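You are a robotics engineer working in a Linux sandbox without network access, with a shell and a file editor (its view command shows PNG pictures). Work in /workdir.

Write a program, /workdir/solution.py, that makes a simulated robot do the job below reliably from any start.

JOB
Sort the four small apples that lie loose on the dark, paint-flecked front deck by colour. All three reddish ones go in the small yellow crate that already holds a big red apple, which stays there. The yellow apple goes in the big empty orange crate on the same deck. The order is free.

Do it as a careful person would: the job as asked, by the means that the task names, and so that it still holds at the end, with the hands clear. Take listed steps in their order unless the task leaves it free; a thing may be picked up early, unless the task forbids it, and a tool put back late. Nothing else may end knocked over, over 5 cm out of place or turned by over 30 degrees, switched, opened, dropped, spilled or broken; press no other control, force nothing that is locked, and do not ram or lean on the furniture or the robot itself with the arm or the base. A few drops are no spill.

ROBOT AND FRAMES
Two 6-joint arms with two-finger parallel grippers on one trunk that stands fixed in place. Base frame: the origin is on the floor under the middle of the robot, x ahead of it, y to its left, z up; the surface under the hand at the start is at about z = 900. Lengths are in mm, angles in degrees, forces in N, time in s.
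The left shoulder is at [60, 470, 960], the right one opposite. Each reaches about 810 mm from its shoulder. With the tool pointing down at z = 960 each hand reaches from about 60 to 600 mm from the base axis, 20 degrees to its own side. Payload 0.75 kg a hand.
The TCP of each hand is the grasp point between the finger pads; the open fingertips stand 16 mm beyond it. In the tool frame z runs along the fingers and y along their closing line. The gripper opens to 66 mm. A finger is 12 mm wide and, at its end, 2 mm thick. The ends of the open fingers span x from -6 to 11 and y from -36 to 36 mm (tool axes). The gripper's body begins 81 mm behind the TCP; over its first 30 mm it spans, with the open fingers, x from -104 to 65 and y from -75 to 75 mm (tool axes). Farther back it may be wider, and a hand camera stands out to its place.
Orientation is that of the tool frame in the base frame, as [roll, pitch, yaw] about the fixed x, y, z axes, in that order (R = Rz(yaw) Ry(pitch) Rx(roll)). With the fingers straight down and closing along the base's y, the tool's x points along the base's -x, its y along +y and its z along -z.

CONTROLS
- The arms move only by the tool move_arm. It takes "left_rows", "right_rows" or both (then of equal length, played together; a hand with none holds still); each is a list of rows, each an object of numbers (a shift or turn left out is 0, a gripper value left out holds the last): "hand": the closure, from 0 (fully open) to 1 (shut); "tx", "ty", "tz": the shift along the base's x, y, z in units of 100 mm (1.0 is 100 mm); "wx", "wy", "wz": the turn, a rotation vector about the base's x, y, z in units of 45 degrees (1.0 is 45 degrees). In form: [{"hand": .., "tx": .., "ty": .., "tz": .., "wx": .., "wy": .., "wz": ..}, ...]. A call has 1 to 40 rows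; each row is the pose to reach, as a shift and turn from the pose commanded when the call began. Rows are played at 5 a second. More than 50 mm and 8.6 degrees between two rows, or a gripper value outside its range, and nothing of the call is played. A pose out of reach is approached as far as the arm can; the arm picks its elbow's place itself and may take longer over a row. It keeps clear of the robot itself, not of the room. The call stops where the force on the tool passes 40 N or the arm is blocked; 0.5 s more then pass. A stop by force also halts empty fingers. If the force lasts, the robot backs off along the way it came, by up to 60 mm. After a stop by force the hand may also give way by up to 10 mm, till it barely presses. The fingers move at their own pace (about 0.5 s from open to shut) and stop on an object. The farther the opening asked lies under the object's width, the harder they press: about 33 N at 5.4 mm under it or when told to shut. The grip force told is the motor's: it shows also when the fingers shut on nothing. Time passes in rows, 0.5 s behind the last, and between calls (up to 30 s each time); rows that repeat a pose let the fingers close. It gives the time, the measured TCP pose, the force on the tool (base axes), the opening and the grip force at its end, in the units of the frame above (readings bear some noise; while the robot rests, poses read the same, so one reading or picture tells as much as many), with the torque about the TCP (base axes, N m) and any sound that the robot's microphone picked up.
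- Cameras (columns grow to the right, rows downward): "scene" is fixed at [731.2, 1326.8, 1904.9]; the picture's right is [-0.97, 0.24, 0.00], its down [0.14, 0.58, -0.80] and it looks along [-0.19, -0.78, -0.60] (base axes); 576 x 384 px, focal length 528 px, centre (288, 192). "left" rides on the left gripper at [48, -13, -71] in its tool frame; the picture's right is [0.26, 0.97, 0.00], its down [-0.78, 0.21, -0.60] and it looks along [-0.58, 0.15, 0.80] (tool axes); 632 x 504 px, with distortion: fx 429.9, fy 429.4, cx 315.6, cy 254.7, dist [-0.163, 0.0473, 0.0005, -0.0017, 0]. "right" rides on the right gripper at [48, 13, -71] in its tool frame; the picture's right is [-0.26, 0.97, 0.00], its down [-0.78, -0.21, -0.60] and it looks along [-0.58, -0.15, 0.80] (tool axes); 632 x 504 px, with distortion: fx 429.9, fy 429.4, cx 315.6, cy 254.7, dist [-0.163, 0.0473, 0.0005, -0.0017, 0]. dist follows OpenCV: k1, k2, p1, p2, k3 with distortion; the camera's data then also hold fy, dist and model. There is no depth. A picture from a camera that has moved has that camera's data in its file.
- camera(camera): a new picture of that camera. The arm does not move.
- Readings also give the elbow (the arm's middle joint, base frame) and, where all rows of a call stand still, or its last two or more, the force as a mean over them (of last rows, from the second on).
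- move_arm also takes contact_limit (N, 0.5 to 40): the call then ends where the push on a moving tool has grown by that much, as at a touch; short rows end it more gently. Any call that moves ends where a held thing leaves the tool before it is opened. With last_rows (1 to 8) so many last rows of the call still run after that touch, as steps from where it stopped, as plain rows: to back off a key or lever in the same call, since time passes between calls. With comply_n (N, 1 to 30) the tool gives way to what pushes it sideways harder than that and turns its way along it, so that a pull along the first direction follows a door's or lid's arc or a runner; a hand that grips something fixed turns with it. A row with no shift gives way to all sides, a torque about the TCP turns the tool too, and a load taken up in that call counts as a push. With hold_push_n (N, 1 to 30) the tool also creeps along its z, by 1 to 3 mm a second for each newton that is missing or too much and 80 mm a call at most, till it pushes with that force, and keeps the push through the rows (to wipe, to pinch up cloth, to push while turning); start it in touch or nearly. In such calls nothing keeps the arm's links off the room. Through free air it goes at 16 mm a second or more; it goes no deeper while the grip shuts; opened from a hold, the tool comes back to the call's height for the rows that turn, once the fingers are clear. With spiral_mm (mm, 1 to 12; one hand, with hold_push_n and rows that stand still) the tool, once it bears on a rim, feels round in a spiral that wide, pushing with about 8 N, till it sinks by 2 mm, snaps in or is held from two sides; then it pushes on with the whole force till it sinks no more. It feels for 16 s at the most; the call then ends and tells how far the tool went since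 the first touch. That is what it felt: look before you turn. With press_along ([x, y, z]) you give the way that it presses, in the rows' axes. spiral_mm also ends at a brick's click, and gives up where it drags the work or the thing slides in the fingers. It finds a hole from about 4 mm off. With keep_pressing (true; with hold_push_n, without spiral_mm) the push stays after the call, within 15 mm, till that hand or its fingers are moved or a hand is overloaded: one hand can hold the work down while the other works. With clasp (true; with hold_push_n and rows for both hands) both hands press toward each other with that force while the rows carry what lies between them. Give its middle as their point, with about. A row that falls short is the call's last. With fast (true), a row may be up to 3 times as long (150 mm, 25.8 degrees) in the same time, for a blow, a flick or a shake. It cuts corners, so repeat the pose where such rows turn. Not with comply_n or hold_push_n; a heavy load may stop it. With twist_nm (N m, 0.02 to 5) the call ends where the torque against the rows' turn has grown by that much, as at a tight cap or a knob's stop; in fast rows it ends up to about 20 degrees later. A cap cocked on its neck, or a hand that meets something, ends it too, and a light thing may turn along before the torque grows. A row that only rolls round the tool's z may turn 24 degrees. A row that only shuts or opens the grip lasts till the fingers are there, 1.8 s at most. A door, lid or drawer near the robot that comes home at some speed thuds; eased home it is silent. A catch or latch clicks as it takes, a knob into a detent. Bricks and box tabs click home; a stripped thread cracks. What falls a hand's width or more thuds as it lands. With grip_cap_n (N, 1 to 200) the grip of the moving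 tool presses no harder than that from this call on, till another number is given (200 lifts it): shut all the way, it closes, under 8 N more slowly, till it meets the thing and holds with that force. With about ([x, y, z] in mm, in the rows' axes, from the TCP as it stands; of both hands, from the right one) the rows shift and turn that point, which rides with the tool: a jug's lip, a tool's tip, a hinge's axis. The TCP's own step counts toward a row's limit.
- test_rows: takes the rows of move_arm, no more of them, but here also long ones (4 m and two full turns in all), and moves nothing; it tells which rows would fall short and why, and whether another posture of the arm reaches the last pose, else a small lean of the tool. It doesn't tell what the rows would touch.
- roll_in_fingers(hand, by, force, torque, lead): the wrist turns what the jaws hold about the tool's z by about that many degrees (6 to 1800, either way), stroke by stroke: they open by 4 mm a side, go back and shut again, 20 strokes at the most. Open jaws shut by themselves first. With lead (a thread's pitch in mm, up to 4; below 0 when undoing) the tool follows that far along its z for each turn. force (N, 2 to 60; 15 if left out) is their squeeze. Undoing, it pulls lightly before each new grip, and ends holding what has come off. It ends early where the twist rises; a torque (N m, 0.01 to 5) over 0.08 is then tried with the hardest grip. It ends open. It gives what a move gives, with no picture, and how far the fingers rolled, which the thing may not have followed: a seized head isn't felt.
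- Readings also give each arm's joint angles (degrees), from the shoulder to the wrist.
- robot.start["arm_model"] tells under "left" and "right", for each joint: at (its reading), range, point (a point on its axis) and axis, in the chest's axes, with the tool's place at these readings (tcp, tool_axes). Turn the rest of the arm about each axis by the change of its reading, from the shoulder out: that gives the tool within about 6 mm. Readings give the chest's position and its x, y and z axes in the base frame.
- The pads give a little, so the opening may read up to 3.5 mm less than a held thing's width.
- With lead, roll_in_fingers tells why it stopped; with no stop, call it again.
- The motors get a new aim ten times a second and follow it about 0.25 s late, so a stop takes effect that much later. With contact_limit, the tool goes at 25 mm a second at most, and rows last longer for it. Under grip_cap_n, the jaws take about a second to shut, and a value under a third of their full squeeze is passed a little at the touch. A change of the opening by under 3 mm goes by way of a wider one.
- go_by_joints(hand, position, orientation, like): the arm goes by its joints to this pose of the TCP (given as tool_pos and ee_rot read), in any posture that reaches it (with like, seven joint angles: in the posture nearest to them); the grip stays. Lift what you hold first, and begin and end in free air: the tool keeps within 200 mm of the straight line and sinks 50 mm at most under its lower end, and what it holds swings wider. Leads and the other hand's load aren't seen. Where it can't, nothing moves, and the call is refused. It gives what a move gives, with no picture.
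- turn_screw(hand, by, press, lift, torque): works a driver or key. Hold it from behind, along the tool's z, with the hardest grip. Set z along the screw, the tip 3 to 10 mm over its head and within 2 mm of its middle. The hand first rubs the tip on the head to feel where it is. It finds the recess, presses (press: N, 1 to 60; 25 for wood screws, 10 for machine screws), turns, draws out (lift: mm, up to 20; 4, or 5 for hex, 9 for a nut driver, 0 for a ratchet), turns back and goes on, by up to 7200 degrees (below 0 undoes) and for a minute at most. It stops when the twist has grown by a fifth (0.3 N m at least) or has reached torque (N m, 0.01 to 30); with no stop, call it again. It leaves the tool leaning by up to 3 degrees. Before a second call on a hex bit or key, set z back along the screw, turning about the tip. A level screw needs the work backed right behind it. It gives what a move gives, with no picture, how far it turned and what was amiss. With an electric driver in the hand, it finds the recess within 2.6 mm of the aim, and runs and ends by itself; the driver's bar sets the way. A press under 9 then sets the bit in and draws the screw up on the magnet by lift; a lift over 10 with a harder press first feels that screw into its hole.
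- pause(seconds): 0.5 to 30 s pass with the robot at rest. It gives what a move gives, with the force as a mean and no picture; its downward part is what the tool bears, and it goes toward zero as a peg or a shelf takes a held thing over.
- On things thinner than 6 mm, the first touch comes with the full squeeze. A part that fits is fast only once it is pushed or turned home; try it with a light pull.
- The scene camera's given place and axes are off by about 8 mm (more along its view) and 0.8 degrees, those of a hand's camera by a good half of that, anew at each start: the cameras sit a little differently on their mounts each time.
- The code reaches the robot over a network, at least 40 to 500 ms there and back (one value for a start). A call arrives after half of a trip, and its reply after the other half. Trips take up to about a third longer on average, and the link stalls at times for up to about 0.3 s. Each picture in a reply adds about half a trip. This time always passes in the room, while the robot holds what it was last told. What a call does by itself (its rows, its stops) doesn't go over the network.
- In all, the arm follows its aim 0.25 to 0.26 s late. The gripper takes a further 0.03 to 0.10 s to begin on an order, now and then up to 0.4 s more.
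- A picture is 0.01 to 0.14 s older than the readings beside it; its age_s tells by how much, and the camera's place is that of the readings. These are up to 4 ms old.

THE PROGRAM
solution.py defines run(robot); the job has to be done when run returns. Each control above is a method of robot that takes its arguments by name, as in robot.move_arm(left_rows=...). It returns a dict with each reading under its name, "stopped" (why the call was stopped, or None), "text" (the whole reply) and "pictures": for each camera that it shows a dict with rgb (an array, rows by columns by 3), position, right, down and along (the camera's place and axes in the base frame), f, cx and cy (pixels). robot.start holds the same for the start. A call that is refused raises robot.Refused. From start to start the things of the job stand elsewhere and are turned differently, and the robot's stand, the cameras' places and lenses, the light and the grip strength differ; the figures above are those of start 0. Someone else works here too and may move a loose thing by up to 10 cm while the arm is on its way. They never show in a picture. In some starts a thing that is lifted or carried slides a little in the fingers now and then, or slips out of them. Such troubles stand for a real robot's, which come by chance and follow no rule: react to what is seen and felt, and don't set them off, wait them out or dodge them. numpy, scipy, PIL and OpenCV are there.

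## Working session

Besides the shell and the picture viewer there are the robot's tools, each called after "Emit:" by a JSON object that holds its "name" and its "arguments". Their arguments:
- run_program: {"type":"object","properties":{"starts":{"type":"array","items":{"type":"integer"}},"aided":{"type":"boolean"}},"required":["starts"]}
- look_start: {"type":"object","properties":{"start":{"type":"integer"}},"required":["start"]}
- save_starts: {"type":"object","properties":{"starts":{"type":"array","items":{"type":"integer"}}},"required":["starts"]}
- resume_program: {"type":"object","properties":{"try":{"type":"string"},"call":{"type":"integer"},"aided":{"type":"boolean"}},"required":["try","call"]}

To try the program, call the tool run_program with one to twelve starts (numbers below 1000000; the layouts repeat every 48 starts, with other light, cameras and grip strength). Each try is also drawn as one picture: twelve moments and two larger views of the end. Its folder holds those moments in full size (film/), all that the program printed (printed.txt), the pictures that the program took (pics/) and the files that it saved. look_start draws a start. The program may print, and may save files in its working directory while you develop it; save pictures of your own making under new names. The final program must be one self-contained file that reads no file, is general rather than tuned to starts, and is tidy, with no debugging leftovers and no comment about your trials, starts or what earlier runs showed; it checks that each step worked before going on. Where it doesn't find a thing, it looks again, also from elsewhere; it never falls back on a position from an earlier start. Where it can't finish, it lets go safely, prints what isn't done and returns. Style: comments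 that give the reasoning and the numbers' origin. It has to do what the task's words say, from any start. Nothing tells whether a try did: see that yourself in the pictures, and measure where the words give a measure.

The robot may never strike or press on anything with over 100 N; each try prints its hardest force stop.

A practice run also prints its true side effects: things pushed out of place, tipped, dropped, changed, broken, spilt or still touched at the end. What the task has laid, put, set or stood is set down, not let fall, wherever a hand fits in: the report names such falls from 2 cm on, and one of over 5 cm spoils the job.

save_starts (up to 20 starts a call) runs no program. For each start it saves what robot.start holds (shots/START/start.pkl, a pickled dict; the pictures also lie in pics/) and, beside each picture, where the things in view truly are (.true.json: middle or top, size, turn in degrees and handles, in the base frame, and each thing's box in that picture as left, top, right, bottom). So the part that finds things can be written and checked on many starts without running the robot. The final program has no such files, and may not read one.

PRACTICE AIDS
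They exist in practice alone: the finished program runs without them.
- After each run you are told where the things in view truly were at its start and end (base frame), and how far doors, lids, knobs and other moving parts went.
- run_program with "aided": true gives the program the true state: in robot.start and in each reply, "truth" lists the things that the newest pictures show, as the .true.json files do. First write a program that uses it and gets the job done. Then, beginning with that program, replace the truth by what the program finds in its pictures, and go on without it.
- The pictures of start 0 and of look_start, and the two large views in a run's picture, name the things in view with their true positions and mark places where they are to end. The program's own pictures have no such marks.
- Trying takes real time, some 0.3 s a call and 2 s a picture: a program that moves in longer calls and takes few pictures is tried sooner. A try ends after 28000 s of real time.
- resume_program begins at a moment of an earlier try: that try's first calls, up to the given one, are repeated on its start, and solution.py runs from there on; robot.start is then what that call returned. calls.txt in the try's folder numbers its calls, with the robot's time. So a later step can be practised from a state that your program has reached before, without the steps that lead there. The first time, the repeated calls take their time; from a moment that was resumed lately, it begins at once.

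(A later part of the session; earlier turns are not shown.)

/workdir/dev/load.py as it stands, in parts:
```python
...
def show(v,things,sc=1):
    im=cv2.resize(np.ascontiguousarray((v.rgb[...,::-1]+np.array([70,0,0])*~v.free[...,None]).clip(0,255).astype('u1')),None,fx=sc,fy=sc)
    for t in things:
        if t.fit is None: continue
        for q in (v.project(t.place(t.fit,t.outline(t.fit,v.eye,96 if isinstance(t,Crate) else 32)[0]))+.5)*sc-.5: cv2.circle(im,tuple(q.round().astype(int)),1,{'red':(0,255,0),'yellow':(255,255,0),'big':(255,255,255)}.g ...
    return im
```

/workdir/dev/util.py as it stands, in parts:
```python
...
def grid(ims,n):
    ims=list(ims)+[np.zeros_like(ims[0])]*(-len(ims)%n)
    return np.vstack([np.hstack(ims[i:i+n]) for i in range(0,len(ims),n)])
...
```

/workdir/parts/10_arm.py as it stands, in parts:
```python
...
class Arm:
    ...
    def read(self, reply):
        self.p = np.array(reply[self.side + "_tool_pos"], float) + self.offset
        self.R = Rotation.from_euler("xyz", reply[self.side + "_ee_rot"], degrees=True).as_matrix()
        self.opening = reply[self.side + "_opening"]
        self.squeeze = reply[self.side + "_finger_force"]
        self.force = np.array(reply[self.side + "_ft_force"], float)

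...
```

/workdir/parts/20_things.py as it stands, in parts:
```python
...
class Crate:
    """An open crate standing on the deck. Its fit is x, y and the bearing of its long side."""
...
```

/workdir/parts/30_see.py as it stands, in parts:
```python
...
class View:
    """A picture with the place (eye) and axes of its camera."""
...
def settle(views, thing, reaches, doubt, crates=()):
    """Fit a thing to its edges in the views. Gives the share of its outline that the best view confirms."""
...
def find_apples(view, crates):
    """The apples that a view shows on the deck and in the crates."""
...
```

```bash
cd /workdir && cat parts/35_calibrate.py parts/40_plan.py parts/50_job.py
```

```text
# ---------------------------------------------------------------------------------------------
# Calibration
# ---------------------------------------------------------------------------------------------

# The outline that an open finger shows the hand's camera, in the tool frame (measured in its
# pictures): down the outer edge, across the tip and up the inner edge.
FINGER_OUTLINE = np.array([(15.2, 48.2, -17.6), (8.0, 33.2, 17.4), (-2.0, 33.0, 16.8), (-14.2, 36.3, -18.2)])


def find_mount(arm, pictures):
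    """The camera's true place and axes on the gripper, from where the open fingers show."""
    # The fingers are darker than anything else; the clipping keeps bright things from counting more.
    light = np.mean([np.log(np.clip(View(picture).rgb.max(2), 30, 130)) for picture in pictures], axis=0)
    view = View(pictures[0], arm.given_lens, arm.given_axes)
    lines = [np.linspace(a, b, count)[1:-1] for outline in (FINGER_OUTLINE, FINGER_OUTLINE[::-1] * [1, -1, 1])
             for a, b, count in zip(outline, outline[1:], (22, 9, 22))]
    points = np.vstack(lines)
    normal = unit(np.vstack([np.gradient(view.project(line), axis=0) for line in lines]))[:, ::-1] * [-1, 1]

    def light_at(uv):
        return map_coordinates(light, [uv[..., 1], uv[..., 0]], order=1, cval=np.nan)

    def seen_with(error):
        return view.shifted(error[:3], error[3:], view.eye)

    shifts = np.array(list(itertools.product(np.arange(-14.0, 15), repeat=3)))
    uv = view.project(points - shifts[:, None])
    contrast = np.nan_to_num(np.clip(light_at(uv + 4 * normal) - light_at(uv - 4 * normal), -0.3, 0.4)).mean(1)
    error = np.r_[shifts[contrast.argmax()], 0, 0, 0]
    for reach in (8, 5, 3):
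        across = seen_with(error).project(points) + normal * np.arange(-reach, reach, 0.25)[:, None, None]
        rise = np.nan_to_num(gaussian_filter1d(light_at(across), 3, axis=0, order=1, mode="nearest"))
        edge, found = across[rise.argmax(0), np.arange(len(points))], rise.max(0) > 0.012
        error = least_squares(
            lambda e: np.r_[((seen_with(e).project(points) - edge) * normal).sum(1)[found], e[:3] / 4, e[3:] / 0.3],
            error, loss="soft_l1").x
    return seen_with(error).eye, seen_with(error).axes


def align(scene, looks, crates, apples):
    """Find the errors of the scene camera and of the arms that make all views show the same things.

    looks gives, for each arm, its (view, TCP, wrist axes). An error is a shift and a turn. Gives
    the corrected scene view and each arm's error, and moves the things to where they then are.
    """
    things = [*crates, *apples]
    # Neighbouring edge points err together, the more so on apples, which aren't quite balls.
    weights = [0.5] * len(crates) + [0.15] * len(apples)
    shots = [(1 + number, *look) for number, arm in enumerate(looks) for look in looks[arm]]
    # One row each for the scene camera and the arms, as far off as they are said to be, and one for
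    # what each posture adds to its arm's error.
    doubt = np.repeat([(8, 0.8)] + [(3.5, 4)] * len(looks) + [(1.2, 0.5)] * len(shots), 3, axis=1)
    errors, first_fits = np.zeros(doubt.shape), np.array([thing.fit for thing in things])

    def corrected(errors):
        return [scene.shifted(errors[0, :3], errors[0, 3:], scene.eye)] + [
            view.shifted(errors[row, :3] + own[:3], wrist @ errors[row, 3:] + own[3:], tcp)
            for (row, view, tcp, wrist), own in zip(shots, errors[1 + len(looks):])]

    def unpack(numbers):
        return numbers[:doubt.size].reshape(doubt.shape), numbers[doubt.size:].reshape(-1, 3)

    def residuals(numbers):
        errors, fits = unpack(numbers)
        views = corrected(errors)
        return np.concatenate([(errors / doubt).ravel(), ((fits - first_fits) / [60, 60, 4]).ravel()]
                              + [weights[t] * misfit(views[v], things[t], fits[t], edge, reach / 3) for v, t, edge in found])

    for row, arm in enumerate(looks, 1):
        errors[row, 3:] = rough_skew(looks[arm], things)
    for reach in (25, 15, 8, 4, 4):
        found = [(v, t, edges(view, thing, min(reach, 15), crates) if thing in apples else edges(view, thing, reach))
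                 for v, view in enumerate(corrected(errors)) for t, thing in enumerate(things)]
        found = [item for item in found if len(item[2][0]) > 3]
        start = np.concatenate([errors.ravel()] + [thing.fit for thing in things])
        errors, fits = unpack(least_squares(residuals, start, max_nfev=10).x)
        for thing, fit in zip(things, fits):
            thing.fit = fit
    return corrected(errors)[0], errors[1:1 + len(looks)]


def rough_skew(looks, things):
    """The skew at which a hand's views best show the things about where the scene camera has them."""
    def cost(trials):
        total = (norm(trials[:, 3:], axis=1) / 100) ** 2
        for view, tcp, wrist in looks:
            back, shift = turn(trials[:, :3] @ wrist.T), np.pad(trials[:, None, 3:], [(0, 0), (0, 0), (0, 1)])
            for thing in things:
                total -= outline_score(view, thing, thing.fit, lambda points: (points + shift - tcp) @ back + tcp)
        return total

    return evolve(cost, [(-10, 10)] * 3 + [(-45, 45)] * 2, [4, 4, 7, 45, 45], keep=25)[0][0, :3]


# ---------------------------------------------------------------------------------------------
# Planning
# ---------------------------------------------------------------------------------------------

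PAD = 3.0  # the pads' middle, in the tool's x
STANDOFF = 58.0  # with an apple's middle this far ahead, the fingertips are 8 mm clear of its top
MACHINE = 800.0  # the machine behind the crates overhangs the deck from a little beyond this x
UNFIT = 1000.0  # the cost of a pose that can't be used

# Lean beyond the least that reaches, side lean and spin.
ATTITUDES = [(-15, 40), (-40, 40), (-175, 175)]


def clearance(arm, p, R, things, ground):
    """The gripper's least distance from the things, the machine and what the apple lies on.

    The ground's height is known better than the things' places, so it is granted 6 mm.
    """
    points = arm.gripper_points(p, R)
    gaps = [points[..., 2] - ground + 6, MACHINE - points[..., 0]] + [t.distance(points) for t in things]
    return (np.min(gaps, axis=0) - arm.gripper[:, 3]).min(-1)


def tightness(gap):
    """A cost for coming close: none from 16 mm on, steep below the 6 mm that places may be off."""
    return (np.maximum(16 - gap, 0) / 5) ** 2 + np.maximum(6 - gap, 0) ** 2 + UNFIT * (gap < 0)


def strain(arm, p, R):
    """A cost for a stretched arm, whose friction reads as force, and for a wound-up wrist."""
    q = arm.joints(p, R)
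    beyond = np.maximum(JOINT_MIN - q, q - JOINT_MAX).max(-1)
    return ((np.maximum(60 - q[..., 2], 0) / 22) ** 3 + (q[..., 3] / 60) ** 2 + (q[..., 5] / 300) ** 2
            + (UNFIT + 100 * beyond) * (beyond > 0))


def tipping(up, other, snug):
    """A cost for setting an apple down at another tilt than it lay, both given as up in tool axes.

    Up to 15 degrees or so it rocks back, beyond that it rolls. One that fills the gripper must not
    roll about any axis but the closing line, or it jams between the open fingers.
    """
    return 4 * np.tanh((angle(up, other) / 22) ** 2) + snug * (np.degrees(up[..., 1] - other[..., 1]) / 7) ** 2


def grasp_clearance(arm, p, R, apple, things):
    """The clearance on the way to a grasp, which runs along the fingers."""
    ahead = arm.true_axes(p, R)[..., 2]
    near = [t for t in things if t is not apple and t.distance(apple.centre) < 220]
    return np.min([clearance(arm, p - back * ahead, R, near, apple.ground) for back in (0, 20, 40, STANDOFF)], axis=0)


def way_out(axes):
    """The steepest direction in which the open fingers slide off an apple without pushing it."""
    closing = axes[..., 1]
    return unit(Z - closing * closing[..., 2:])


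def plan_grasps(arm, apple, things, narrow, depth=3.0, up=None):
    """Poses to grasp the apple in, cheapest first: TCPs, attitudes, up in tool axes, and costs.

    The apple's middle is to lie depth beyond the TCP. If narrow is given, the fingers are to close
    along that direction; if up is, the apple will be set down with that tool direction upward.
    """
    def poses(v):
        R = arm.attitude(apple.centre, arm.least_lean(apple.centre) + v[:, 0], v[:, 1], v[:, 2])
        axes = arm.true_axes(apple.centre, R)
        return apple.centre - axes @ [PAD, 0, depth], R, axes

    def cost(v):
        p, R, axes = poses(v)
        total = (np.maximum(strain(arm, p, R), strain(arm, p - STANDOFF * axes[:, :, 2], R))
                 + tightness(grasp_clearance(arm, p, R, apple, things) - 2) + (angle(axes[:, 2], -Z) / 40) ** 2)
        # Apples are up to 10 % wider slantwise than across, so the closing line is kept level.
        total += (np.degrees(axes[:, 2, 1]) / (15 if narrow is None else 3)) ** 2
        if narrow is not None:
            total += (np.degrees(axes[:, :, 1] @ np.cross(Z, narrow)) / 8) ** 2
        return total if up is None else total + tipping(axes[:, 2], up, narrow is not None)

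    samples, costs = evolve(cost, ATTITUDES, [15, 20, 20])
    p, R, axes = poses(samples)
    return p, R, axes[:, 2], costs


def plan_release(arm, area, things, radius, snug, more, ups, up_costs, in_hand=None):
    """The cheapest pose to let an apple go in, such that so many more can follow it.

    The area gives bounds for two numbers and a function that makes ground points of them. The
    apple is upright when one of the tool directions ups is, each at its cost. Before the grasp,
    its place in the hand is still to be chosen. Gives the pose, that place and the cost.
    """
    bounds, ground_points = area
    middle = ground_points(np.mean(bounds, axis=1)[None])[0]
    things = [t for t in things if t.distance(middle) < 300]

    def poses(v):
        spot = ground_points(v[:, :2]) + FLAT * radius * Z
        R = arm.attitude(spot, arm.least_lean(spot) + v[:, 2], v[:, 3], v[:, 4])
        axes = arm.true_axes(spot, R)
        held = PAD * X + v[:, 5:6] * Z if in_hand is None else np.broadcast_to(in_hand, spot.shape)
        return spot + np.maximum(v[:, 6:], 0) * Z - np.einsum("nij,nj->ni", axes, held), R, axes, spot, held

    def room_cost(v):
        p, R, _, _, held = poses(v)
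        # Where the hand doesn't fit in all the way, it may stop a little short of the ground.
        short = np.maximum(v[:, 6], 0)
        return (strain(arm, p, R) + tightness(release_clearance(arm, p, R, held, radius, things, middle[2]))
                + (held[:, 2] / 7) ** 2 + short / 2 + (np.maximum(short - 8, 0) / 2) ** 2)

    def cost(v):
        return room_cost(v) + (tipping(poses(v)[2][:, None, 2], ups, snug) + up_costs).min(1)

    samples, own = evolve(cost, [*bounds, *ATTITUDES, (-1, 4 if snug else 7), (-30, 30)],
                          [15, 15, 1000, 1000, 120, 1000, 1000])
    p, R, _, spot, held = poses(samples)
    total = own
    if more:
        # after[i, j]: what release j costs on top once an apple lies at spot i.
        to_hand = (norm(arm.gripper_points(p, R) - spot[:, None, None], axis=-1) - arm.gripper[:, 3]).min(-1)
        gap = np.minimum(to_hand, norm(spot - spot[:, None], axis=-1) - radius) - radius + LEEWAY
        after = np.minimum(tightness(gap), 200)
        second = room_cost(samples) + after
        total = own + (second if more == 1 else second + (second[:, None] + after).min(-1)).min(-1)
    best = total.argmin()
    return (p[best], R[best]), held[best], own[best]


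def release_clearance(arm, p, R, in_hand, radius, things, ground):
    """The clearance of the hand and the apple in it at a release, and of the hand on its way out."""
    axes = arm.true_axes(p, R)
    centre = p + np.einsum("...ij,...j->...i", axes, in_hand)
    return np.min([clearance(arm, p + out * way_out(axes), R, things, ground) for out in (0, 25)]
                  + [t.distance(centre) - radius + 2 for t in things], axis=0)


def plan_look(arm, point, distance, level, slant):
    """A pose above the level from which the hand's camera sees the point from about that distance.

    It looks down on it as steeply as it can; slant is the angle off the vertical that still does.
    """
    def poses(v):
        bearing_to = point + np.cross(Z, unit(point - arm.shoulder)) * v[:, 3:4]
        R = arm.attitude(bearing_to, v[:, 0], v[:, 1], v[:, 2])
        axes = arm.true_axes(bearing_to, R)
        # The point is to show in the picture's upper middle, which the fingers leave free.
        ray = axes @ (unit(np.array([0, -0.22, 1])) @ arm.lens_axes)
        return point - distance * v[:, 4:] * ray - axes @ arm.lens, R, ray

    def cost(v):
        p, R, ray = poses(v)
        return (strain(arm, p, R) + tightness(clearance(arm, p, R, [], level - 10))
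                + (angle(ray, -Z) / slant) ** 2 + ((v[:, 4] - 1) / 0.15) ** 2)

    samples, costs = evolve(cost, [(-30, 80), *ATTITUDES[1:], (-1, 1), (0.7, 2)], [30, 40, 60, 10, 10])
    if costs[0] >= UNFIT:
        raise Setback(f"the {arm.side} hand can't look there")
    p, R, _ = poses(samples[:1])
    return p[0], R[0]


# ---------------------------------------------------------------------------------------------
# The job
# ---------------------------------------------------------------------------------------------

COUNTS = {"red": 3, "yellow": 1, "big": 1}
SNUG = 32.2  # from this radius on, an apple goes between the open fingers only where it is narrowest


class Job:
    def __init__(self, robot):
        self.robot = robot
        self.arms = [Arm(robot, "left"), Arm(robot, "right")]
        small, big = Crate("yellow", 0.48, 345, 245, 85.7), Crate("orange", 0.275, 490, 345, 101.5)
        self.crates = [small, big]
        self.home = {"red": small, "big": small, "yellow": big}
        self.apples = []
        self.scene = View(robot.start["pictures"]["scene"])

    # Looking

    def scene_view(self):
        view = View(self.robot.camera(camera="scene")["pictures"]["scene"], self.scene.eye, self.scene.axes)
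        for arm in self.arms:
            view.hide(arm.limbs() + [(arm.p[None], 48)] * arm.loaded)
        return view

    def hand_view(self, arm, picture=None, pose=None):
        picture = picture or arm.photograph()
        p, R = pose or (arm.p, arm.R)
        axes = arm.true_axes(p, R)
        view = View(picture, p + axes @ arm.lens, arm.lens_axes @ axes.T)
        view.hide([(p + finger @ axes.T, 3) for finger in arm.fingers()] + [(p[None], 42)] * arm.loaded)
        return view

    def nearest_arm(self, point):
        return min(self.arms, key=lambda arm: norm(arm.shoulder[:2] - point[:2]))

    def level(self, *points):
        """The height that clears all that a hand passes over between the points."""
        way = np.linspace(points[0], points[-1], 12)
        return max([DECK + 70] + [crate.rim for crate in self.crates if crate.outside(way).min() < 170]) + 20

    def go(self, arm, p, R):
        for other in self.arms:
            if other is not arm:
                self.park(other)
        arm.travel(p, R, self.level(arm.p, p))

    def park(self, arm):
        """In front of its own shoulder and high up, a hand is clear of the other arm and of the deck."""
        p = arm.shoulder + [230, 0, 220]
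        if norm(arm.p - p) > 40:
            arm.travel(p, arm.attitude(p, 0.0, 0.0, arm.joints(arm.p, arm.R)[5]), self.level(arm.p, p))

    def look_at(self, arm, point, distance=260, slant=20):
        self.go(arm, *plan_look(arm, point, distance, self.level(point), slant))
        view = self.hand_view(arm)
        self.observe(view)
        return view

    def calibrate(self):
        for arm in self.arms:
            self.scene.hide(arm.limbs())
        for crate in self.crates:
            crate.fit, _ = find_crate([self.scene], crate, [*FIELD, (0, 200)])
        self.note_apples(self.scene)
        looks = {}
        for colour in ("red", "yellow"):
            crate = np.r_[self.home[colour].fit[:2], DECK + 50]
            arm = self.arms[colour == "red"]
            loose = np.mean([a.centre for a in self.apples if a.colour == colour] or [crate - 150 * X], axis=0)
            shots = []
            for point, slant in ((loose, 60), (crate, 60), (0.7 * crate + 0.3 * loose, 15)):
                self.go(arm, *plan_look(arm, point, 300, self.level(point), slant))
                shots.append((arm.photograph(), (arm.p, arm.R)))
            arm.mount(*find_mount(arm, [self.robot.start["pictures"][arm.side]] + [shot[0] for shot in shots]))
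            looks[arm] = [(self.hand_view(arm, picture, pose), pose[0], arm.wrist_axes(*pose)) for picture, pose in shots]
        self.scene, errors = align(self.scene, looks, self.crates, self.apples)
        for arm, error in zip(looks, errors):
            arm.correct(error[:3], error[3:])
        DBG('calib', errors.ravel(), [c.fit for c in self.crates])

    def observe(self, *views):
        for crate in self.crates:
            share = settle(views, crate, (6, 3), [1, 1, 0.3])
            fit, other_share = find_crate(views, crate, crate.fit[:, None] + np.outer([130, 130, 45], [-1, 1]))
            if other_share > max(share + 0.12, 0.3):
                DBG('crate moved', crate.colour, fit - crate.fit, share, other_share)
                crate.fit = fit
        for view in views:
            self.note_apples(view)

    def note_apples(self, view):
        """Take in the apples that a view shows, and forget those whose place it shows to be empty."""
        found = find_apples(view, self.crates)
        for apple in found:
            apple.view = view
            apple.sureness += 100 / norm(apple.centre - view.eye)
        for apple in self.apples:
            in_sight, fruit, _, _ = np.ravel(apple_evidence(view, apple, apple.fit[None], self.crates))
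            if not any(new.view is view and norm(new.centre - apple.centre) < 45 for new in found) and (
                    in_sight < 0.6 or fruit > 0.15):
                apple.sureness *= 0.8
                found.append(apple)
        found.sort(key=lambda apple: -apple.sureness)
        self.apples = [a for colour, count in COUNTS.items() for a in [a for a in found if a.colour == colour][:count]]

    def again(self, apple, view, within):
        """The apple as the newest view has it."""
        for other in self.apples:
            if other.view is view and other.colour == apple.colour and norm(other.centre - apple.centre) < within:
                return other
        raise Setback(f"the {apple.colour} apple isn't where it was")

    def things(self, but=None):
        return self.crates + [apple for apple in self.apples if apple is not but]

    def astray(self):
        return [a for a in self.apples if a.colour != "big" and a.crate is not self.home[a.colour]]

    # Handling

    def transfer(self, apple):
        crate = self.home[apple.colour]
        arm = self.nearest_arm(crate.fit)
        first = apple.radius
        view = self.look_at(arm, apple.centre, 190, 4)
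        apple = self.again(apple, view, 30)
        snug = (first + apple.radius) / 2 > SNUG
        narrow = narrowest(view, apple) if snug else None
        more = sum(a.colour == apple.colour for a in self.astray()) - 1
        things = self.things(but=apple)
        _, _, ups, costs = plan_grasps(arm, apple, things, narrow)
        release, in_hand, cost = plan_release(arm, crate.floor(), things, apple.radius, snug, more, ups, costs)
        if cost >= UNFIT:
            raise Setback("no way")
        p, R, _, costs = plan_grasps(arm, apple, things, narrow, in_hand[2], arm.true_axes(*release)[2])
        DBG('plan', apple.colour, apple.fit, first, 'snug', snug, narrowest(view, apple), 'slant', angle(view.eye - apple.centre, Z), 'cost', cost, costs[0], 'q', arm.joints(p[0], R[0]), apple=apple, narrow=narrowest(view, apple))
        apple = self.pick(arm, apple, R[0], in_hand)
        axes = arm.true_axes(arm.p, arm.R)
        in_hand = (apple.centre - arm.p) @ axes * [1, 0, 1]
        self.put(arm, apple, crate.floor, snug, more, axes[2], in_hand)

    def pick(self, arm, apple, R, in_hand):
        axes = arm.true_axes(apple.centre, R)

        def tcp(ahead):
            return apple.centre - axes @ [PAD, 0, ahead]

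        def check(*views):
            self.observe(*views)
            seen = self.again(apple, views[-1], 15)
            DBG('  seen', (seen.centre - arm.p) @ arm.true_axes(arm.p, arm.R), seen.radius, seen.ev)
            if grasp_clearance(arm, seen.centre - axes @ in_hand, R, seen, self.things()) < 0:
                raise Setback("something is in the way of the grasp")
            return seen

        self.go(arm, tcp(STANDOFF + 25), R)
        self.observe(self.scene_view(), self.hand_view(arm))
        if grasp_clearance(arm, tcp(STANDOFF), R, apple, self.crates) < 0:
            raise Setback("something is in the way of the grasp")
        for ahead in (STANDOFF, 36):
            arm.move((tcp(ahead), R), step=12)
            apple = check(self.hand_view(arm))
        arm.move((tcp(28), R), (tcp(in_hand[2]), R), step=7)
        arm.grip(1)
        DBG('  grip', arm.opening, arm.squeeze, (apple.centre - arm.p) @ axes)
        if arm.opening < 45:
            raise Setback("the fingers closed on nothing")
        arm.loaded = True
        self.apples.remove(apple)
        arm.photograph()
        return apple

    def put(self, arm, apple, area, snug, more, up, in_hand):
        pose, _, cost = plan_release(arm, area(), self.things(), apple.radius, snug, more, up[None], 0, in_hand)
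        arm.move(arm.lifted(arm.p, arm.R, 30), step=10)
        self.go(arm, *pose)
        self.observe(self.scene_view(), self.hand_view(arm))
        axes = arm.true_axes(*pose)
        DBG('  put', cost, 'gap', release_clearance(arm, *pose, in_hand, apple.radius, self.things(), DECK + FLOOR), 'spot', pose[0] + axes @ in_hand, 'tip', angle(axes[2], up), 'lean', angle(axes[2], -Z), 'q', arm.joints(*pose), arm.opening)
        arm.move(arm.lifted(*pose, 20), step=15)
        arm.move(arm.lifted(*pose, -1), step=5)
        arm.photograph()
        DBG('  down', arm.p - pose[0], arm.force, arm.opening, held=arm.p + arm.true_axes(arm.p, arm.R) @ in_hand, crate=self.home[apple.colour])
        arm.grip(0)
        arm.loaded = False
        out = 40 * way_out(axes)
        p, R = arm.lifted(arm.p, arm.R, out[2])
        arm.move((p + out * [1, 1, 0], R), step=8)
        self.look_at(arm, pose[0], 200)

    def run(self):
        self.calibrate()
        for _ in range(8):
            try:
                self.observe(self.scene_view())
                DBG('map', *[f"{a.colour[0]}{'' if a.crate is None else '@' + a.crate.colour[0]}{a.fit.round()}" for a in self.apples])
                todo = sorted(self.astray(), key=lambda a: (a.colour != "yellow", a.radius))
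                if not todo:
                    break
                self.transfer(todo[0])
            except Setback as setback:
                print(setback)
                for arm in self.arms:
                    arm.loaded = arm.loaded and arm.opening > 40
                    arm.photograph()
                    if arm.loaded:
                        return
                    arm.grip(0)
        for arm in self.arms:
            self.park(arm)


def run(robot):
    Job(robot).run()
```

```bash
cd /workdir && cat dev/logger.py dev/debug.py dev/load.py; cat runs/008_start2/dbg.txt | cut -c1-220 | head -150; ls runs/008_start2
```

```text
import pickle as _pk, time as _time
np.set_printoptions(suppress=True, precision=1, linewidth=200)
class Logged:
    def __init__(s, r): s._r = r; s.start = r.start; s.Refused = r.Refused; s.log = [('start', {}, r.start)]
    def __getattr__(s, n):
        def f(**k):
            o = getattr(s._r, n)(**k); s.log.append((n, k, o)); return o
        return f
    def save(s): _pk.dump(s.log, open('log.pkl', 'wb'))


_run = run
_state = {}
def _truth():
    T = {}
    for n, k, o in _state['r'].log:
        for t in o.get('truth') or []: T[t['size'][0]] = t
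    return T
def DBG(*a, apple=None, narrow=None, held=None, crate=None):
    a = list(a); T = _truth()
    if T and apple is not None:
        t = min(T.values(), key=lambda t: norm(t['centre'] - apple.centre)); a += ['TRUE', t['size'][0], t['centre'] - apple.centre, 'narrow@%.0f' % ((np.degrees(np.arctan2(narrow[1], narrow[0])) - t['yaw']) % 180)]
    if T and held is not None:
        t = min([t for t in T.values() if t['size'][0] < 70], key=lambda t: norm(t['centre'] - held)); c = T[crate.half[0] * 2]
        yaw = crate.fit[2] + (c['yaw'] - crate.fit[2] + 90) % 180 - 90
        a += ['RELERR', about(Z, crate.fit[2] - yaw) @ (t['centre'] - np.r_[c['centre'][:2], 0]) + np.r_[crate.fit[:2], 0] - held, 'tilt', t['tilt']]
    print('#%d' % (len(_state['r'].log) - 1), *['%.1f' % x if isinstance(x, float) else x for x in a], file=_state['f'], flush=True)
def run(robot):
    r = _state['r'] = Logged(robot); _state['f'] = open('dbg.txt', 'w'); views = []; na = Job.note_apples
    def note(s, v, *a, **k):
        views.append((v.picture, v.eye, v.axes, np.packbits(v.free), [c.fit for c in s.crates], list(_truth().values()), len(r.log) - 1)); return na(s, v, *a, **k)
    Job.note_apples = note; vi = View.__init__
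    def init(s, p, *a): vi(s, p, *a); s.picture = p
    View.__init__ = init; t0 = _time.time()
    try: _run(r)
    finally:
        _pk.dump((r.log, views), open('log.pkl', 'wb')); Job.note_apples = na; View.__init__ = vi; DBG('real time', _time.time() - t0)
import sys,glob,time;sys.path.insert(0,'/workdir/dev')
import util
from util import pics,grid,shot,pickle,json
for _f in sorted(glob.glob('/workdir/parts/*.py')): exec(compile(open(_f).read(),_f,'exec'))
np.set_printoptions(suppress=True,precision=1,linewidth=200)
class Fake:
    def __init__(s,start): s.start=start
def from_truth(T):
    C={'yellow':Crate('yellow',.48,345,245,85.7),'orange':Crate('orange',.275,490,345,101.5)};A=[]
    for t in T:
        if 'crate' in t['name']: C['yellow' if 'yellow' in t['name'] else 'orange'].fit=np.array([*t['centre'][:2],t['yaw']],float)
    for t in T:
        if 'apple' in t['name']:
            c=np.array(t['centre']);a=Apple([c[0],c[1],np.mean(t['size'])/2],next((k for k in C.values() if k.fit is not None and k.outside(c)<0),None),'big' if t['size'][0]>75 else 'yellow' if t['size'][0]==58 else 'red');a.t=t;A.append(a)
    return C,sorted(A,key=lambda a:a.fit[1])
def show(v,things,sc=1):
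    im=cv2.resize(np.ascontiguousarray((v.rgb[...,::-1]+np.array([70,0,0])*~v.free[...,None]).clip(0,255).astype('u1')),None,fx=sc,fy=sc)
    for t in things:
        if t.fit is None: continue
        for q in (v.project(t.place(t.fit,t.outline(t.fit,v.eye,96 if isinstance(t,Crate) else 32)[0]))+.5)*sc-.5: cv2.circle(im,tuple(q.round().astype(int)),1,{'red':(0,255,0),'yellow':(255,255,0),'big':(255,255,255)}.get(t.colour,(255,0,255)),-1)
    return im
#20 calib [ 0.3 -1.9  1.6  2.1  0.4 -0.  -0.4 -0.2  1.9 -1.1 -0.2 -0.7] [array([ 607.6, -170.1,   89.8]), array([632.5, 340.6, 172.6])]
#21 map r[411. -70.  31.] r[ 392. -307.   31.] r[ 413. -163.   34.] y[406.  46.  29.] b@y[ 659. -282.   41.]
#23 plan yellow [407.1  45.1  29.5] 29.0 snug False [1.  0.2 0. ] slant 0.1 cost 0.1 0.3 q [-50.3  36.6  61.3  -1.3  74.1   1.9] TRUE 58.0 [ 0.9 -2.1  0.5] narrow@94
#29   seen [ 1.2 -1.2 54.8] 29.5 [0.9 1.  1.  0.  0. ]
#31   seen [-0.2 -0.7 32.7] 29.6 [0.9 1.  1.  0.  0. ]
#33   grip 54.6 24.7 [ 1.4 -0.8 -2.6]
#38   put 0.6 gap 12.6 spot [527.  316.6 933.7] tip 1.1 lean 6.7 q [-18.1  25.1  80.1  -0.2  68.4  -7.2] 54.6
#41   down [ 0.3 -0.7  0.4] [-2.5  0.4  6.1] 54.6 RELERR [ 0.   0.6 -0.1] tilt 3
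#47 map r[ 389. -288.   32.] r[ 413. -173.   32.] r[415. -77.  32.] y@o[527. 319.  30.] b@y[ 659. -281.   42.]
#53 plan red [411.5 -69.   33.3] 31.6 snug True [0.9 0.4 0. ] slant 3.4 cost 1.8 1.8 q [ 51.2  39.8  54.7  -6.7  86.8 114.1] TRUE 60.0 [ 0.5 -1.  -0.9] narrow@89
#58   seen [-3.3 -1.6 58. ] 32.6 [1.  1.  1.  0.  0.1]
#60   seen [ 2.   0.8 33.6] 33.0 [1.  1.  1.  0.  0.1]
#62   grip 52.6 25.3 [ 2.1  0.5 -1. ]
#67   put 0.1 gap 14.7 spot [ 571.8 -240.   936.7] tip 0.2 lean 9.2 q [25.3 39.3 54.9 -3.1 77.7 43.3] 52.6
#70   down [ 0.8  1.4 -0.1] [1.6 1.3 7.1] 52.6 RELERR [-6.9  4.7 -0.6] tilt 1
#76 map r[ 413. -162.   34.] r[ 389. -287.   32.] r@y[ 567. -242.   32.] y@o[528. 318.  30.] b@y[ 659. -282.   41.]
#79 plan red [ 390.  -275.3   33.2] 31.6 snug True [0.2 1.  0. ] slant 3.6 cost 0.6 0.5 q [ 38.5   2.  115.9 -20.2  50.   63.8] TRUE 61.0 [ 4.  -1.7 -0.9] narrow@52
#84   seen [-0.5 -5.2 60.7] 32.5 [1.  1.  1.  0.  0.1]
#86   seen [ 0.6 -0.3 37.3] 32.8 [1.  1.  0.9 0.  0.1]
#88   grip 56.2 24.9 [ 3.1 -0.2  2.1]
#93   put 0.1 gap 10.5 spot [ 601.2 -183.4  936.5] tip 0.3 lean 22.4 q [26.6 40.2 55.3  5.3 61.9 -9.4] 56.2
#96   down [0.7 0.3 4.7] [-25.2 -13.4   1.7] 56.2 RELERR [-5.2  5.  -5.1] tilt 0
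#102 map r[ 413. -161.   34.] r@y[ 598. -183.   30.] r@y[ 567. -241.   32.] y@o[528. 318.  30.] b@y[ 659. -283.   41.]
#105 plan red [ 415.  -163.    33.8] 34.3 snug True [0.5 0.8 0. ] slant 0.6 cost 1.6 0.5 q [ 49.3  22.3  86.4 -19.9  69.1 -91.7] TRUE 66.0 [ 2.  -0.   0.6] narrow@63
#112   seen [ 4.1  4.9 57.5] 32.0 [0.9 1.  1.  0.  0. ]
#114   seen [ 7.  -1.2 34.6] 31.9 [1. 1. 1. 0. 0.]
#116   grip 64.0 25.1 [5.  0.7 1.8]
#121   put 0.8 gap 12.5 spot [ 577.1 -102.7  935.8] tip 0.9 lean 21.7 q [  37.4   46.9   43.3   -5.9   69.3 -157.6] 64.0
#124   down [-0.4  0.2  2.7] [-13.7  -9.    4.2] 63.6 RELERR [0.3 7.5 0.5] tilt 4
#131 map r@y[ 615. -194.   27.] r@y[534. -58.  26.] r@y[ 567. -219.   31.] y@o[528. 318.  30.] b@y[ 659. -282.   41.]
#134 real time 430.0
calls.txt
dbg.txt
film
film.png
log.pkl
pics
printed.txt
solution.py
```

View /workdir/runs/008_start2/film.png

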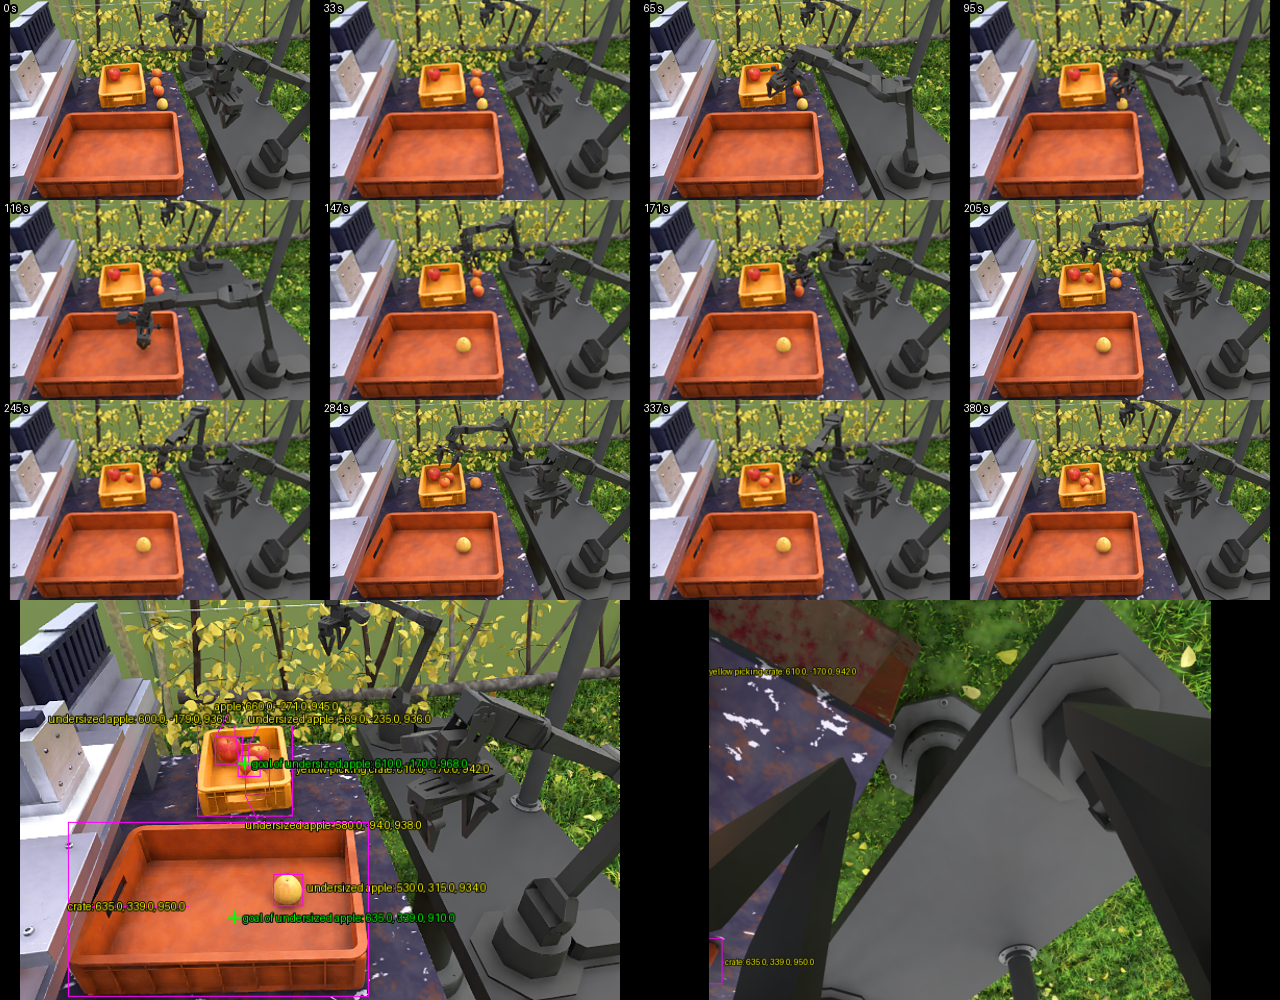

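```bash
cd /workdir && cat dev/util.py dev/scenetest.py; cat runs/008_start2/calls.txt | cut -c1-160 | head -60; ls runs/008_start2/pics | head -80 | tr '\n' ' '
```

```text
import pickle,numpy as np,cv2,json
from scipy.spatial.transform import Rotation as Rot
def proj(p,X):
    X=np.asarray(X,float);R=np.array([p['right'],p['down'],p['along']]);c=(X-p['position'])@R.T
    x,y=c[...,0]/c[...,2],c[...,1]/c[...,2]
    k1,k2,p1,p2,k3=p.get('dist',np.zeros(5));r2=x*x+y*y;g=1+k1*r2+k2*r2*r2
    return np.stack([p['f']*(x*g+2*p1*x*y+p2*(r2+2*x*x))+p['cx'],p.get('fy',p['f'])*(y*g+p1*(r2+2*y*y)+2*p2*x*y)+p['cy']],-1)
def pose(o,h): return np.array(o[h+'_tool_pos']),Rot.from_euler('xyz',o[h+'_ee_rot'],degrees=True).as_matrix()
def pics(path):
    out=[]
    for n,k,o in pickle.load(open(path,'rb')):
        if 'left_tool_pos' in o: last=o
        for c,p in o['pictures'].items(): out.append((c,p,last,o.get('truth')))
    return out
def draw_truth(p,things,sc=1):
    im=cv2.resize(np.ascontiguousarray(p['rgb'][...,::-1]),None,fx=sc,fy=sc,interpolation=cv2.INTER_CUBIC)
    def poly(X,col):
        c=(X-p['position'])@np.array([p['right'],p['down'],p['along']]).T
        ok=(c[:,2]>10)&(np.hypot(c[:,0],c[:,1])<1.3*c[:,2])
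        for q in (proj(p,X)[ok]+.5)*sc-.5: cv2.circle(im,(int(round(q[0])),int(round(q[1]))),0,col,-1)
    for t in things:
        c=np.array(t['centre'])
        if 'apple' in t['name']:
            d=c-p['position'];D=np.linalg.norm(d);d/=D;u=np.cross(d,[0,1,0]);u/=np.linalg.norm(u);v=np.cross(d,u);a=np.linspace(0,6.28,150)[:,None];r=np.mean(t['size'])/2
            poly(c+(u*np.cos(a)+v*np.sin(a))*r/np.sqrt(1-(r/D)**2),(0,255,0))
        else:
            s=np.array(t['size'])/2;R=Rot.from_euler('z',t['yaw'],degrees=True).as_matrix()
            for z in (-1,1):
                C=np.array([[1,1,z],[-1,1,z],[-1,-1,z],[1,-1,z],[1,1,z]])*s@R.T+c
                for i in range(4): poly(np.linspace(C[i],C[i+1],200),(255,255,0))
    return im
def grid(ims,n):
    ims=list(ims)+[np.zeros_like(ims[0])]*(-len(ims)%n)
    return np.vstack([np.hstack(ims[i:i+n]) for i in range(0,len(ims),n)])
def shot(s): return pickle.load(open(f'shots/{s}/start.pkl','rb')),json.load(open(f'shots/{s}/pics/000_scene.true.json'))['things']
exec(open('/workdir/dev/load.py').read())
ims=[]
for s in range(20):
    d,T=shot(s);C,A=from_truth(T);v=View(d['pictures']['scene']);t0=time.time();o=[]
    for h in('left','right'):v.hide(Arm(Fake(d),h).limbs())
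    for c in C.values():
        f,sh=find_crate([v],c,[*FIELD,(0,200)]);e=f-c.fit;e[2]=(e[2]+90)%180-90;c.fit=f;o+=[e,'%.2f'%sh]
    t1=time.time();F=find_apples(v,list(C.values()));print(s,*o,'%.1f %.1f'%(t1-t0,time.time()-t1),len(F))
    for a in F:
        b=min(A,key=lambda b:norm(b.fit[:2]-a.fit[:2]))
        if norm(a.fit-b.fit)>35 or a.colour!=b.colour or a.share<.6:print('    ',a.colour,b.t['size'][0],a.fit-b.fit,'share %.2f tint %.2f'%(a.share,a.tint),(a.ev*100).round())
    ims.append(show(v,[*C.values()]+F))
cv2.imwrite('g.png',grid([ims[i] for i in(0,2,4,5,7,9,13,14,19)],3))
1 4.4 s go_by_joints
2 7.0 s move_arm
3 7.3 s camera
4 11.7 s move_arm
5 15.7 s move_arm
6 17.5 s move_arm
7 17.9 s camera
8 20.1 s move_arm
9 20.4 s camera
10 26.0 s move_arm
11 30.0 s move_arm
12 33.1 s move_arm
13 34.1 s go_by_joints
14 38.1 s move_arm
15 39.5 s move_arm
16 39.9 s camera
17 43.7 s move_arm
18 44.0 s camera
19 46.4 s move_arm
20 46.7 s camera
21 64.8 s camera
22 70.2 s move_arm
23 70.5 s camera
24 86.3 s move_arm
25 88.0 s move_arm
26 88.3 s camera
27 88.8 s camera
28 94.8 s move_arm
29 95.1 s camera
30 97.5 s move_arm
31 97.8 s camera
32 100.7 s move_arm
33 102.4 s move_arm
34 102.7 s camera
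35 106.0 s move_arm
36 109.7 s move_arm
37 110.0 s camera
38 110.5 s camera
39 116.2 s move_arm
40 117.9 s move_arm
41 118.2 s camera
42 119.8 s move_arm
43 121.8 s move_arm
44 126.1 s move_arm
45 128.1 s move_arm
46 128.4 s camera
47 129.5 s camera
48 136.6 s move_arm
49 138.8 s move_arm
50 142.8 s move_arm
51 146.9 s move_arm
52 148.4 s move_arm
53 148.7 s camera
54 160.2 s move_arm
55 160.5 s camera
56 161.0 s camera
57 167.4 s move_arm
58 167.7 s camera
59 170.8 s move_arm
60 171.2 s camera
000_left.json 000_left.png 000_right.json 000_right.png 000_scene.json 000_scene.png 004_right.json 004_right.png 009_right.json 009_right.png 011_right.json 011_right.png 021_left.json 021_left.png 024_left.json 024_left.png 026_left.json 026_left.png 027_scene.json 027_scene.png 030_left.json 030_left.png 034_scene.json 034_scene.png 035_left.json 035_left.png 038_left.json 038_left.png 040_left.json 040_left.png 044_left.json 044_left.png 048_scene.json 048_scene.png 049_left.json 049_left.png 053_left.json 053_left.png 059_left.json 059_left.png 060_scene.json 060_scene.png 068_right.json 068_right.png 071_scene.json 071_scene.png 072_right.json 072_right.png 074_right.json 074_right.png 077_right.json 077_right.png 080_right.json 080_right.png 084_scene.json 084_scene.png 085_right.json 085_right.png 088_right.json 088_right.png 094_right.json 094_right.png 095_scene.json 095_scene.png 099_right.json 099_right.png 102_scene.json 102_scene.png 103_right.json 103_right.png 105_right.json 105_right.png 108_right.json 108_right.png 111_right.json 111_right.png 115_scene.json 115_scene.png 116_right.json 116_right.png 
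```

```bash
cd /workdir && cat >> dev/load.py <<'EOF'
def views_of(run):
    log,vs=pickle.load(open(f'/workdir/runs/{run}/log.pkl','rb'));out=[]
    for pic,eye,axes,free,fits,T,n in vs:
        v=View(pic,eye,axes);v.free=np.unpackbits(free)[:v.free.size].reshape(v.free.shape)>0
        C=[Crate('yellow',.48,345,245,85.7),Crate('orange',.275,490,345,101.5)]
        for c,f in zip(C,fits):c.fit=f
        v.C=C;v.T=T;v.n=n;v.is_scene=eye[2]>1700;out.append(v)
    return log,out
EOF
cat > /tmp/a.py <<'EOF'
exec(open('/workdir/dev/load.py').read())
log,V=views_of('008_start2');ims=[]
for v in V:
    if v.is_scene or v.n<50: continue
    c=v.C[0];f=c.fit.copy();sh=settle([v],c,(10,6,3),[6,6,1.]);A=find_apples(v,v.C)
    print(v.n,v.eye,c.fit,'%.2f'%sh,[(a.colour,a.fit.round(1)) for a in A])
    if v.n in(53,67,75,93,101,105,114,121,130):ims.append(show(v,v.C+A))
cv2.imwrite('g.png',grid(ims,3))
EOF
python /tmp/a.py
```

```text
53 [ 417.1  -78.4 1116.3] [ 609.2 -168.5   88.7] 0.17 [('red', array([ 414.2, -164.8,   34.2])), ('red', array([411.5, -69. ,  33.3]))]
56 [ 543.6  935.3 1610.3] [ 607.4 -170.1   89.8] 0.98 [('yellow', array([527.8, 318.4,  29.9])), ('red', array([408.7, -77.5,  31.7])), ('big', array([ 658.9, -282.5,   41.3])), ('red', array([ 414.1, -157.7,   34.6]))]
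56 [ 388.2   -8.7 1088.1] [ 606.4 -172.3   89.6] 0.27 [('red', array([411.3, -74.6,  32.4])), ('red', array([ 413.4, -162.2,   33.5])), ('big', array([ 661.8, -282.4,   36.6])), ('red', array([ 392.4, -280.6,   32.1]))]
58 [ 389.3   -9.8 1050.9] [ 605.5 -169.1   89. ] 0.19 [('red', array([411.6, -76. ,  32.6])), ('red', array([ 665.7, -294.4,   34.8])), ('red', array([ 412.8, -162.7,   33.5])), ('red', array([ 391.2, -281.4,   31.8]))]
60 [ 392.1  -18.5 1027.7] [ 604.6 -169.1   88.5] 0.19 [('red', array([411.5, -76.2,  33. ])), ('red', array([ 390.2, -280.5,   32.7])), ('red', array([ 412.3, -163.4,   33.7])), ('big', array([ 391.3, -217.5,   39. ]))]
67 [ 543.6  935.3 1610.3] [ 607.4 -170.1   90. ] 0.85 [('yellow', array([527.6, 318.2,  29.8])), ('red', array([ 413.6, -161.4,   34.6])), ('big', array([ 659. , -282. ,   41.5])), ('red', array([ 389.3, -287.3,   31.7]))]
67 [ 507.5 -218.9 1098.3] [ 606.5 -170.7   89.3] 0.02 []
75 [ 572.2 -237.6 1135.4] [ 607.9 -172.6   90.1] 0.15 [('red', array([ 653.3, -266.6,   26.1])), ('red', array([ 568.4, -236.9,   32.4]))]
76 [ 543.6  935.3 1610.3] [ 607.5 -170.1   89.9] 0.96 [('yellow', array([527.7, 318.3,  30. ])), ('red', array([ 566.8, -242.2,   31.9])), ('red', array([ 413.5, -161.7,   34.4])), ('big', array([ 659.1, -281.8,   41.4])), ('red', array([ 389.2, -287.4,   31.6]))]
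79 [ 390.5 -287.  1117.7] [ 607.2 -170.6   89.5] 0.19 [('red', array([ 390. , -275.3,   33.2])), ('red', array([ 414.9, -165.1,   31.5]))]
82 [ 543.6  935.3 1610.3] [ 607.1 -170.2   89.8] 0.96 [('yellow', array([527.7, 318.3,  29.9])), ('red', array([ 566.4, -242.1,   31.7])), ('red', array([ 413.8, -161.6,   34.5])), ('big', array([ 659. , -281.5,   41.4])), ('red', array([ 389.4, -287.3,   31.7]))]
82 [ 293.6 -241.8 1073.5] [ 603.  -169.2   88.6] 0.29 [('red', array([ 390.8, -279.4,   32.4])), ('big', array([ 654.5, -281.3,   40.2]))]
84 [ 305.7 -240.1 1035. ] [ 599.8 -168.2   88.9] 0.23 [('red', array([ 391.6, -280.7,   32.5])), ('red', array([ 680.8, -277.4,   35.4]))]
86 [ 315.4 -247.4 1014.2] [ 605.2 -166.4   89.2] 0.04 [('red', array([ 392.7, -281. ,   32.8]))]
93 [ 543.6  935.3 1610.3] [ 607.1 -170.    89.8] 0.81 [('red', array([ 413.6, -161.4,   34.4])), ('yellow', array([527.7, 318.3,  29.9])), ('red', array([ 565.8, -242. ,   31.2])), ('big', array([ 659.7, -282.7,   40.9]))]
93 [ 524.9 -215.9 1077.2] [ 606.7 -169.2   89.6] 0.00 [('big', array([ 663.8, -276.6,   41.8]))]
101 [ 587.  -186.1 1140.3] [ 607.8 -172.6   89.8] 0.10 [('red', array([ 566.9, -238.9,   32.8])), ('big', array([ 599.2, -191.6,   39.9]))]
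102 [ 543.6  935.3 1610.3] [ 607.5 -170.1   90. ] 0.83 [('red', array([ 413.5, -161.3,   34.3])), ('yellow', array([527.6, 318.3,  29.9])), ('big', array([ 658.8, -282.5,   41.4])), ('red', array([ 597.9, -183. ,   29.5])), ('red', array([ 567.4, -241.3,   32.2])), ('red', array([ 567.7, -297.6,   27.9]))]
105 [ 414.1 -161.2 1118. ] [ 610.7 -170.3   89.4] 0.17 [('red', array([ 415. , -163. ,   33.8])), ('red', array([ 606.5, -182.5,   35. ]))]
110 [ 543.6  935.3 1610.3] [ 607.3 -170.3   89.9] 0.98 [('red', array([ 413.6, -161.9,   34. ])), ('yellow', array([527.7, 318.3,  29.9])), ('big', array([ 658.9, -282.1,   41.5])), ('red', array([ 598. , -183.3,   29.7])), ('red', array([ 571.7, -233.5,   33.1])), ('red', array([ 569.7, -297.8,   30.9]))]
110 [ 390.9 -171.5 1105.4] [ 603.1 -169.9   88.9] 0.12 [('red', array([ 409.8, -167.3,   32.4]))]
112 [ 400.9 -171.8 1065.1] [ 603.1 -169.9   88.5] 0.10 [('red', array([ 410.4, -168. ,   32. ]))]
114 [ 403.6 -180.5 1042.7] [ 604.  -170.    89.1] 0.06 [('red', array([ 410.8, -169.1,   31.9]))]
121 [ 543.6  935.3 1610.3] [ 607.5 -170.1   89.9] 0.79 [('yellow', array([527.7, 318.3,  29.9])), ('big', array([ 658.5, -280.1,   42. ])), ('red', array([ 598.1, -188.1,   32.9]))]
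121 [ 576.7 -124.5 1123.7] [ 608.8 -172.4   89.8] 0.21 []
130 [ 548.8 -113.3 1134.1] [ 608.2 -171.1   89.5] 0.08 [('red', array([ 568.5, -234.6,   35.3])), ('red', array([579.8, -97.7,  33.4])), ('red', array([533.8, -58.1,  26.1])), ('red', array([ 599.4, -187. ,   32.5]))]
131 [ 543.6  935.3 1610.3] [ 607.7 -170.2   90.1] 0.79 [('yellow', array([527.7, 318.2,  29.9])), ('big', array([ 659.2, -281.8,   41.5])), ('red', array([ 566.8, -219.2,   30.8])), ('red', array([ 567.8, -296. ,   32.2])), ('red', array([ 614.9, -194.1,   26.8])), ('red', array([ 583.1, -140.9,   28.8]))]Traceback (most recent call last):
  File "/tmp/a.py", line 8, in <module>
    cv2.imwrite('g.png',grid(ims,3))
                        ~~~~^^^^^^^
  File "/workdir/dev/util.py", line 34, in grid
    return np.vstack([np.hstack(ims[i:i+n]) for i in range(0,len(ims),n)])
                      ~~~~~~~~~^^^^^^^^^^^^
    return _nx.concatenate(arrs, 1, dtype=dtype, casting=casting)
           ~~~~~~~~~~~~~~~^^^^^^^^^^^^^^^^^^^^^^^^^^^^^^^^^^^^^^^
ValueError: all the input array dimensions except for the concatenation axis must match exactly, but along dimension 0, the array at index 0 has size 504 and the array at index 1 has size 384
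```

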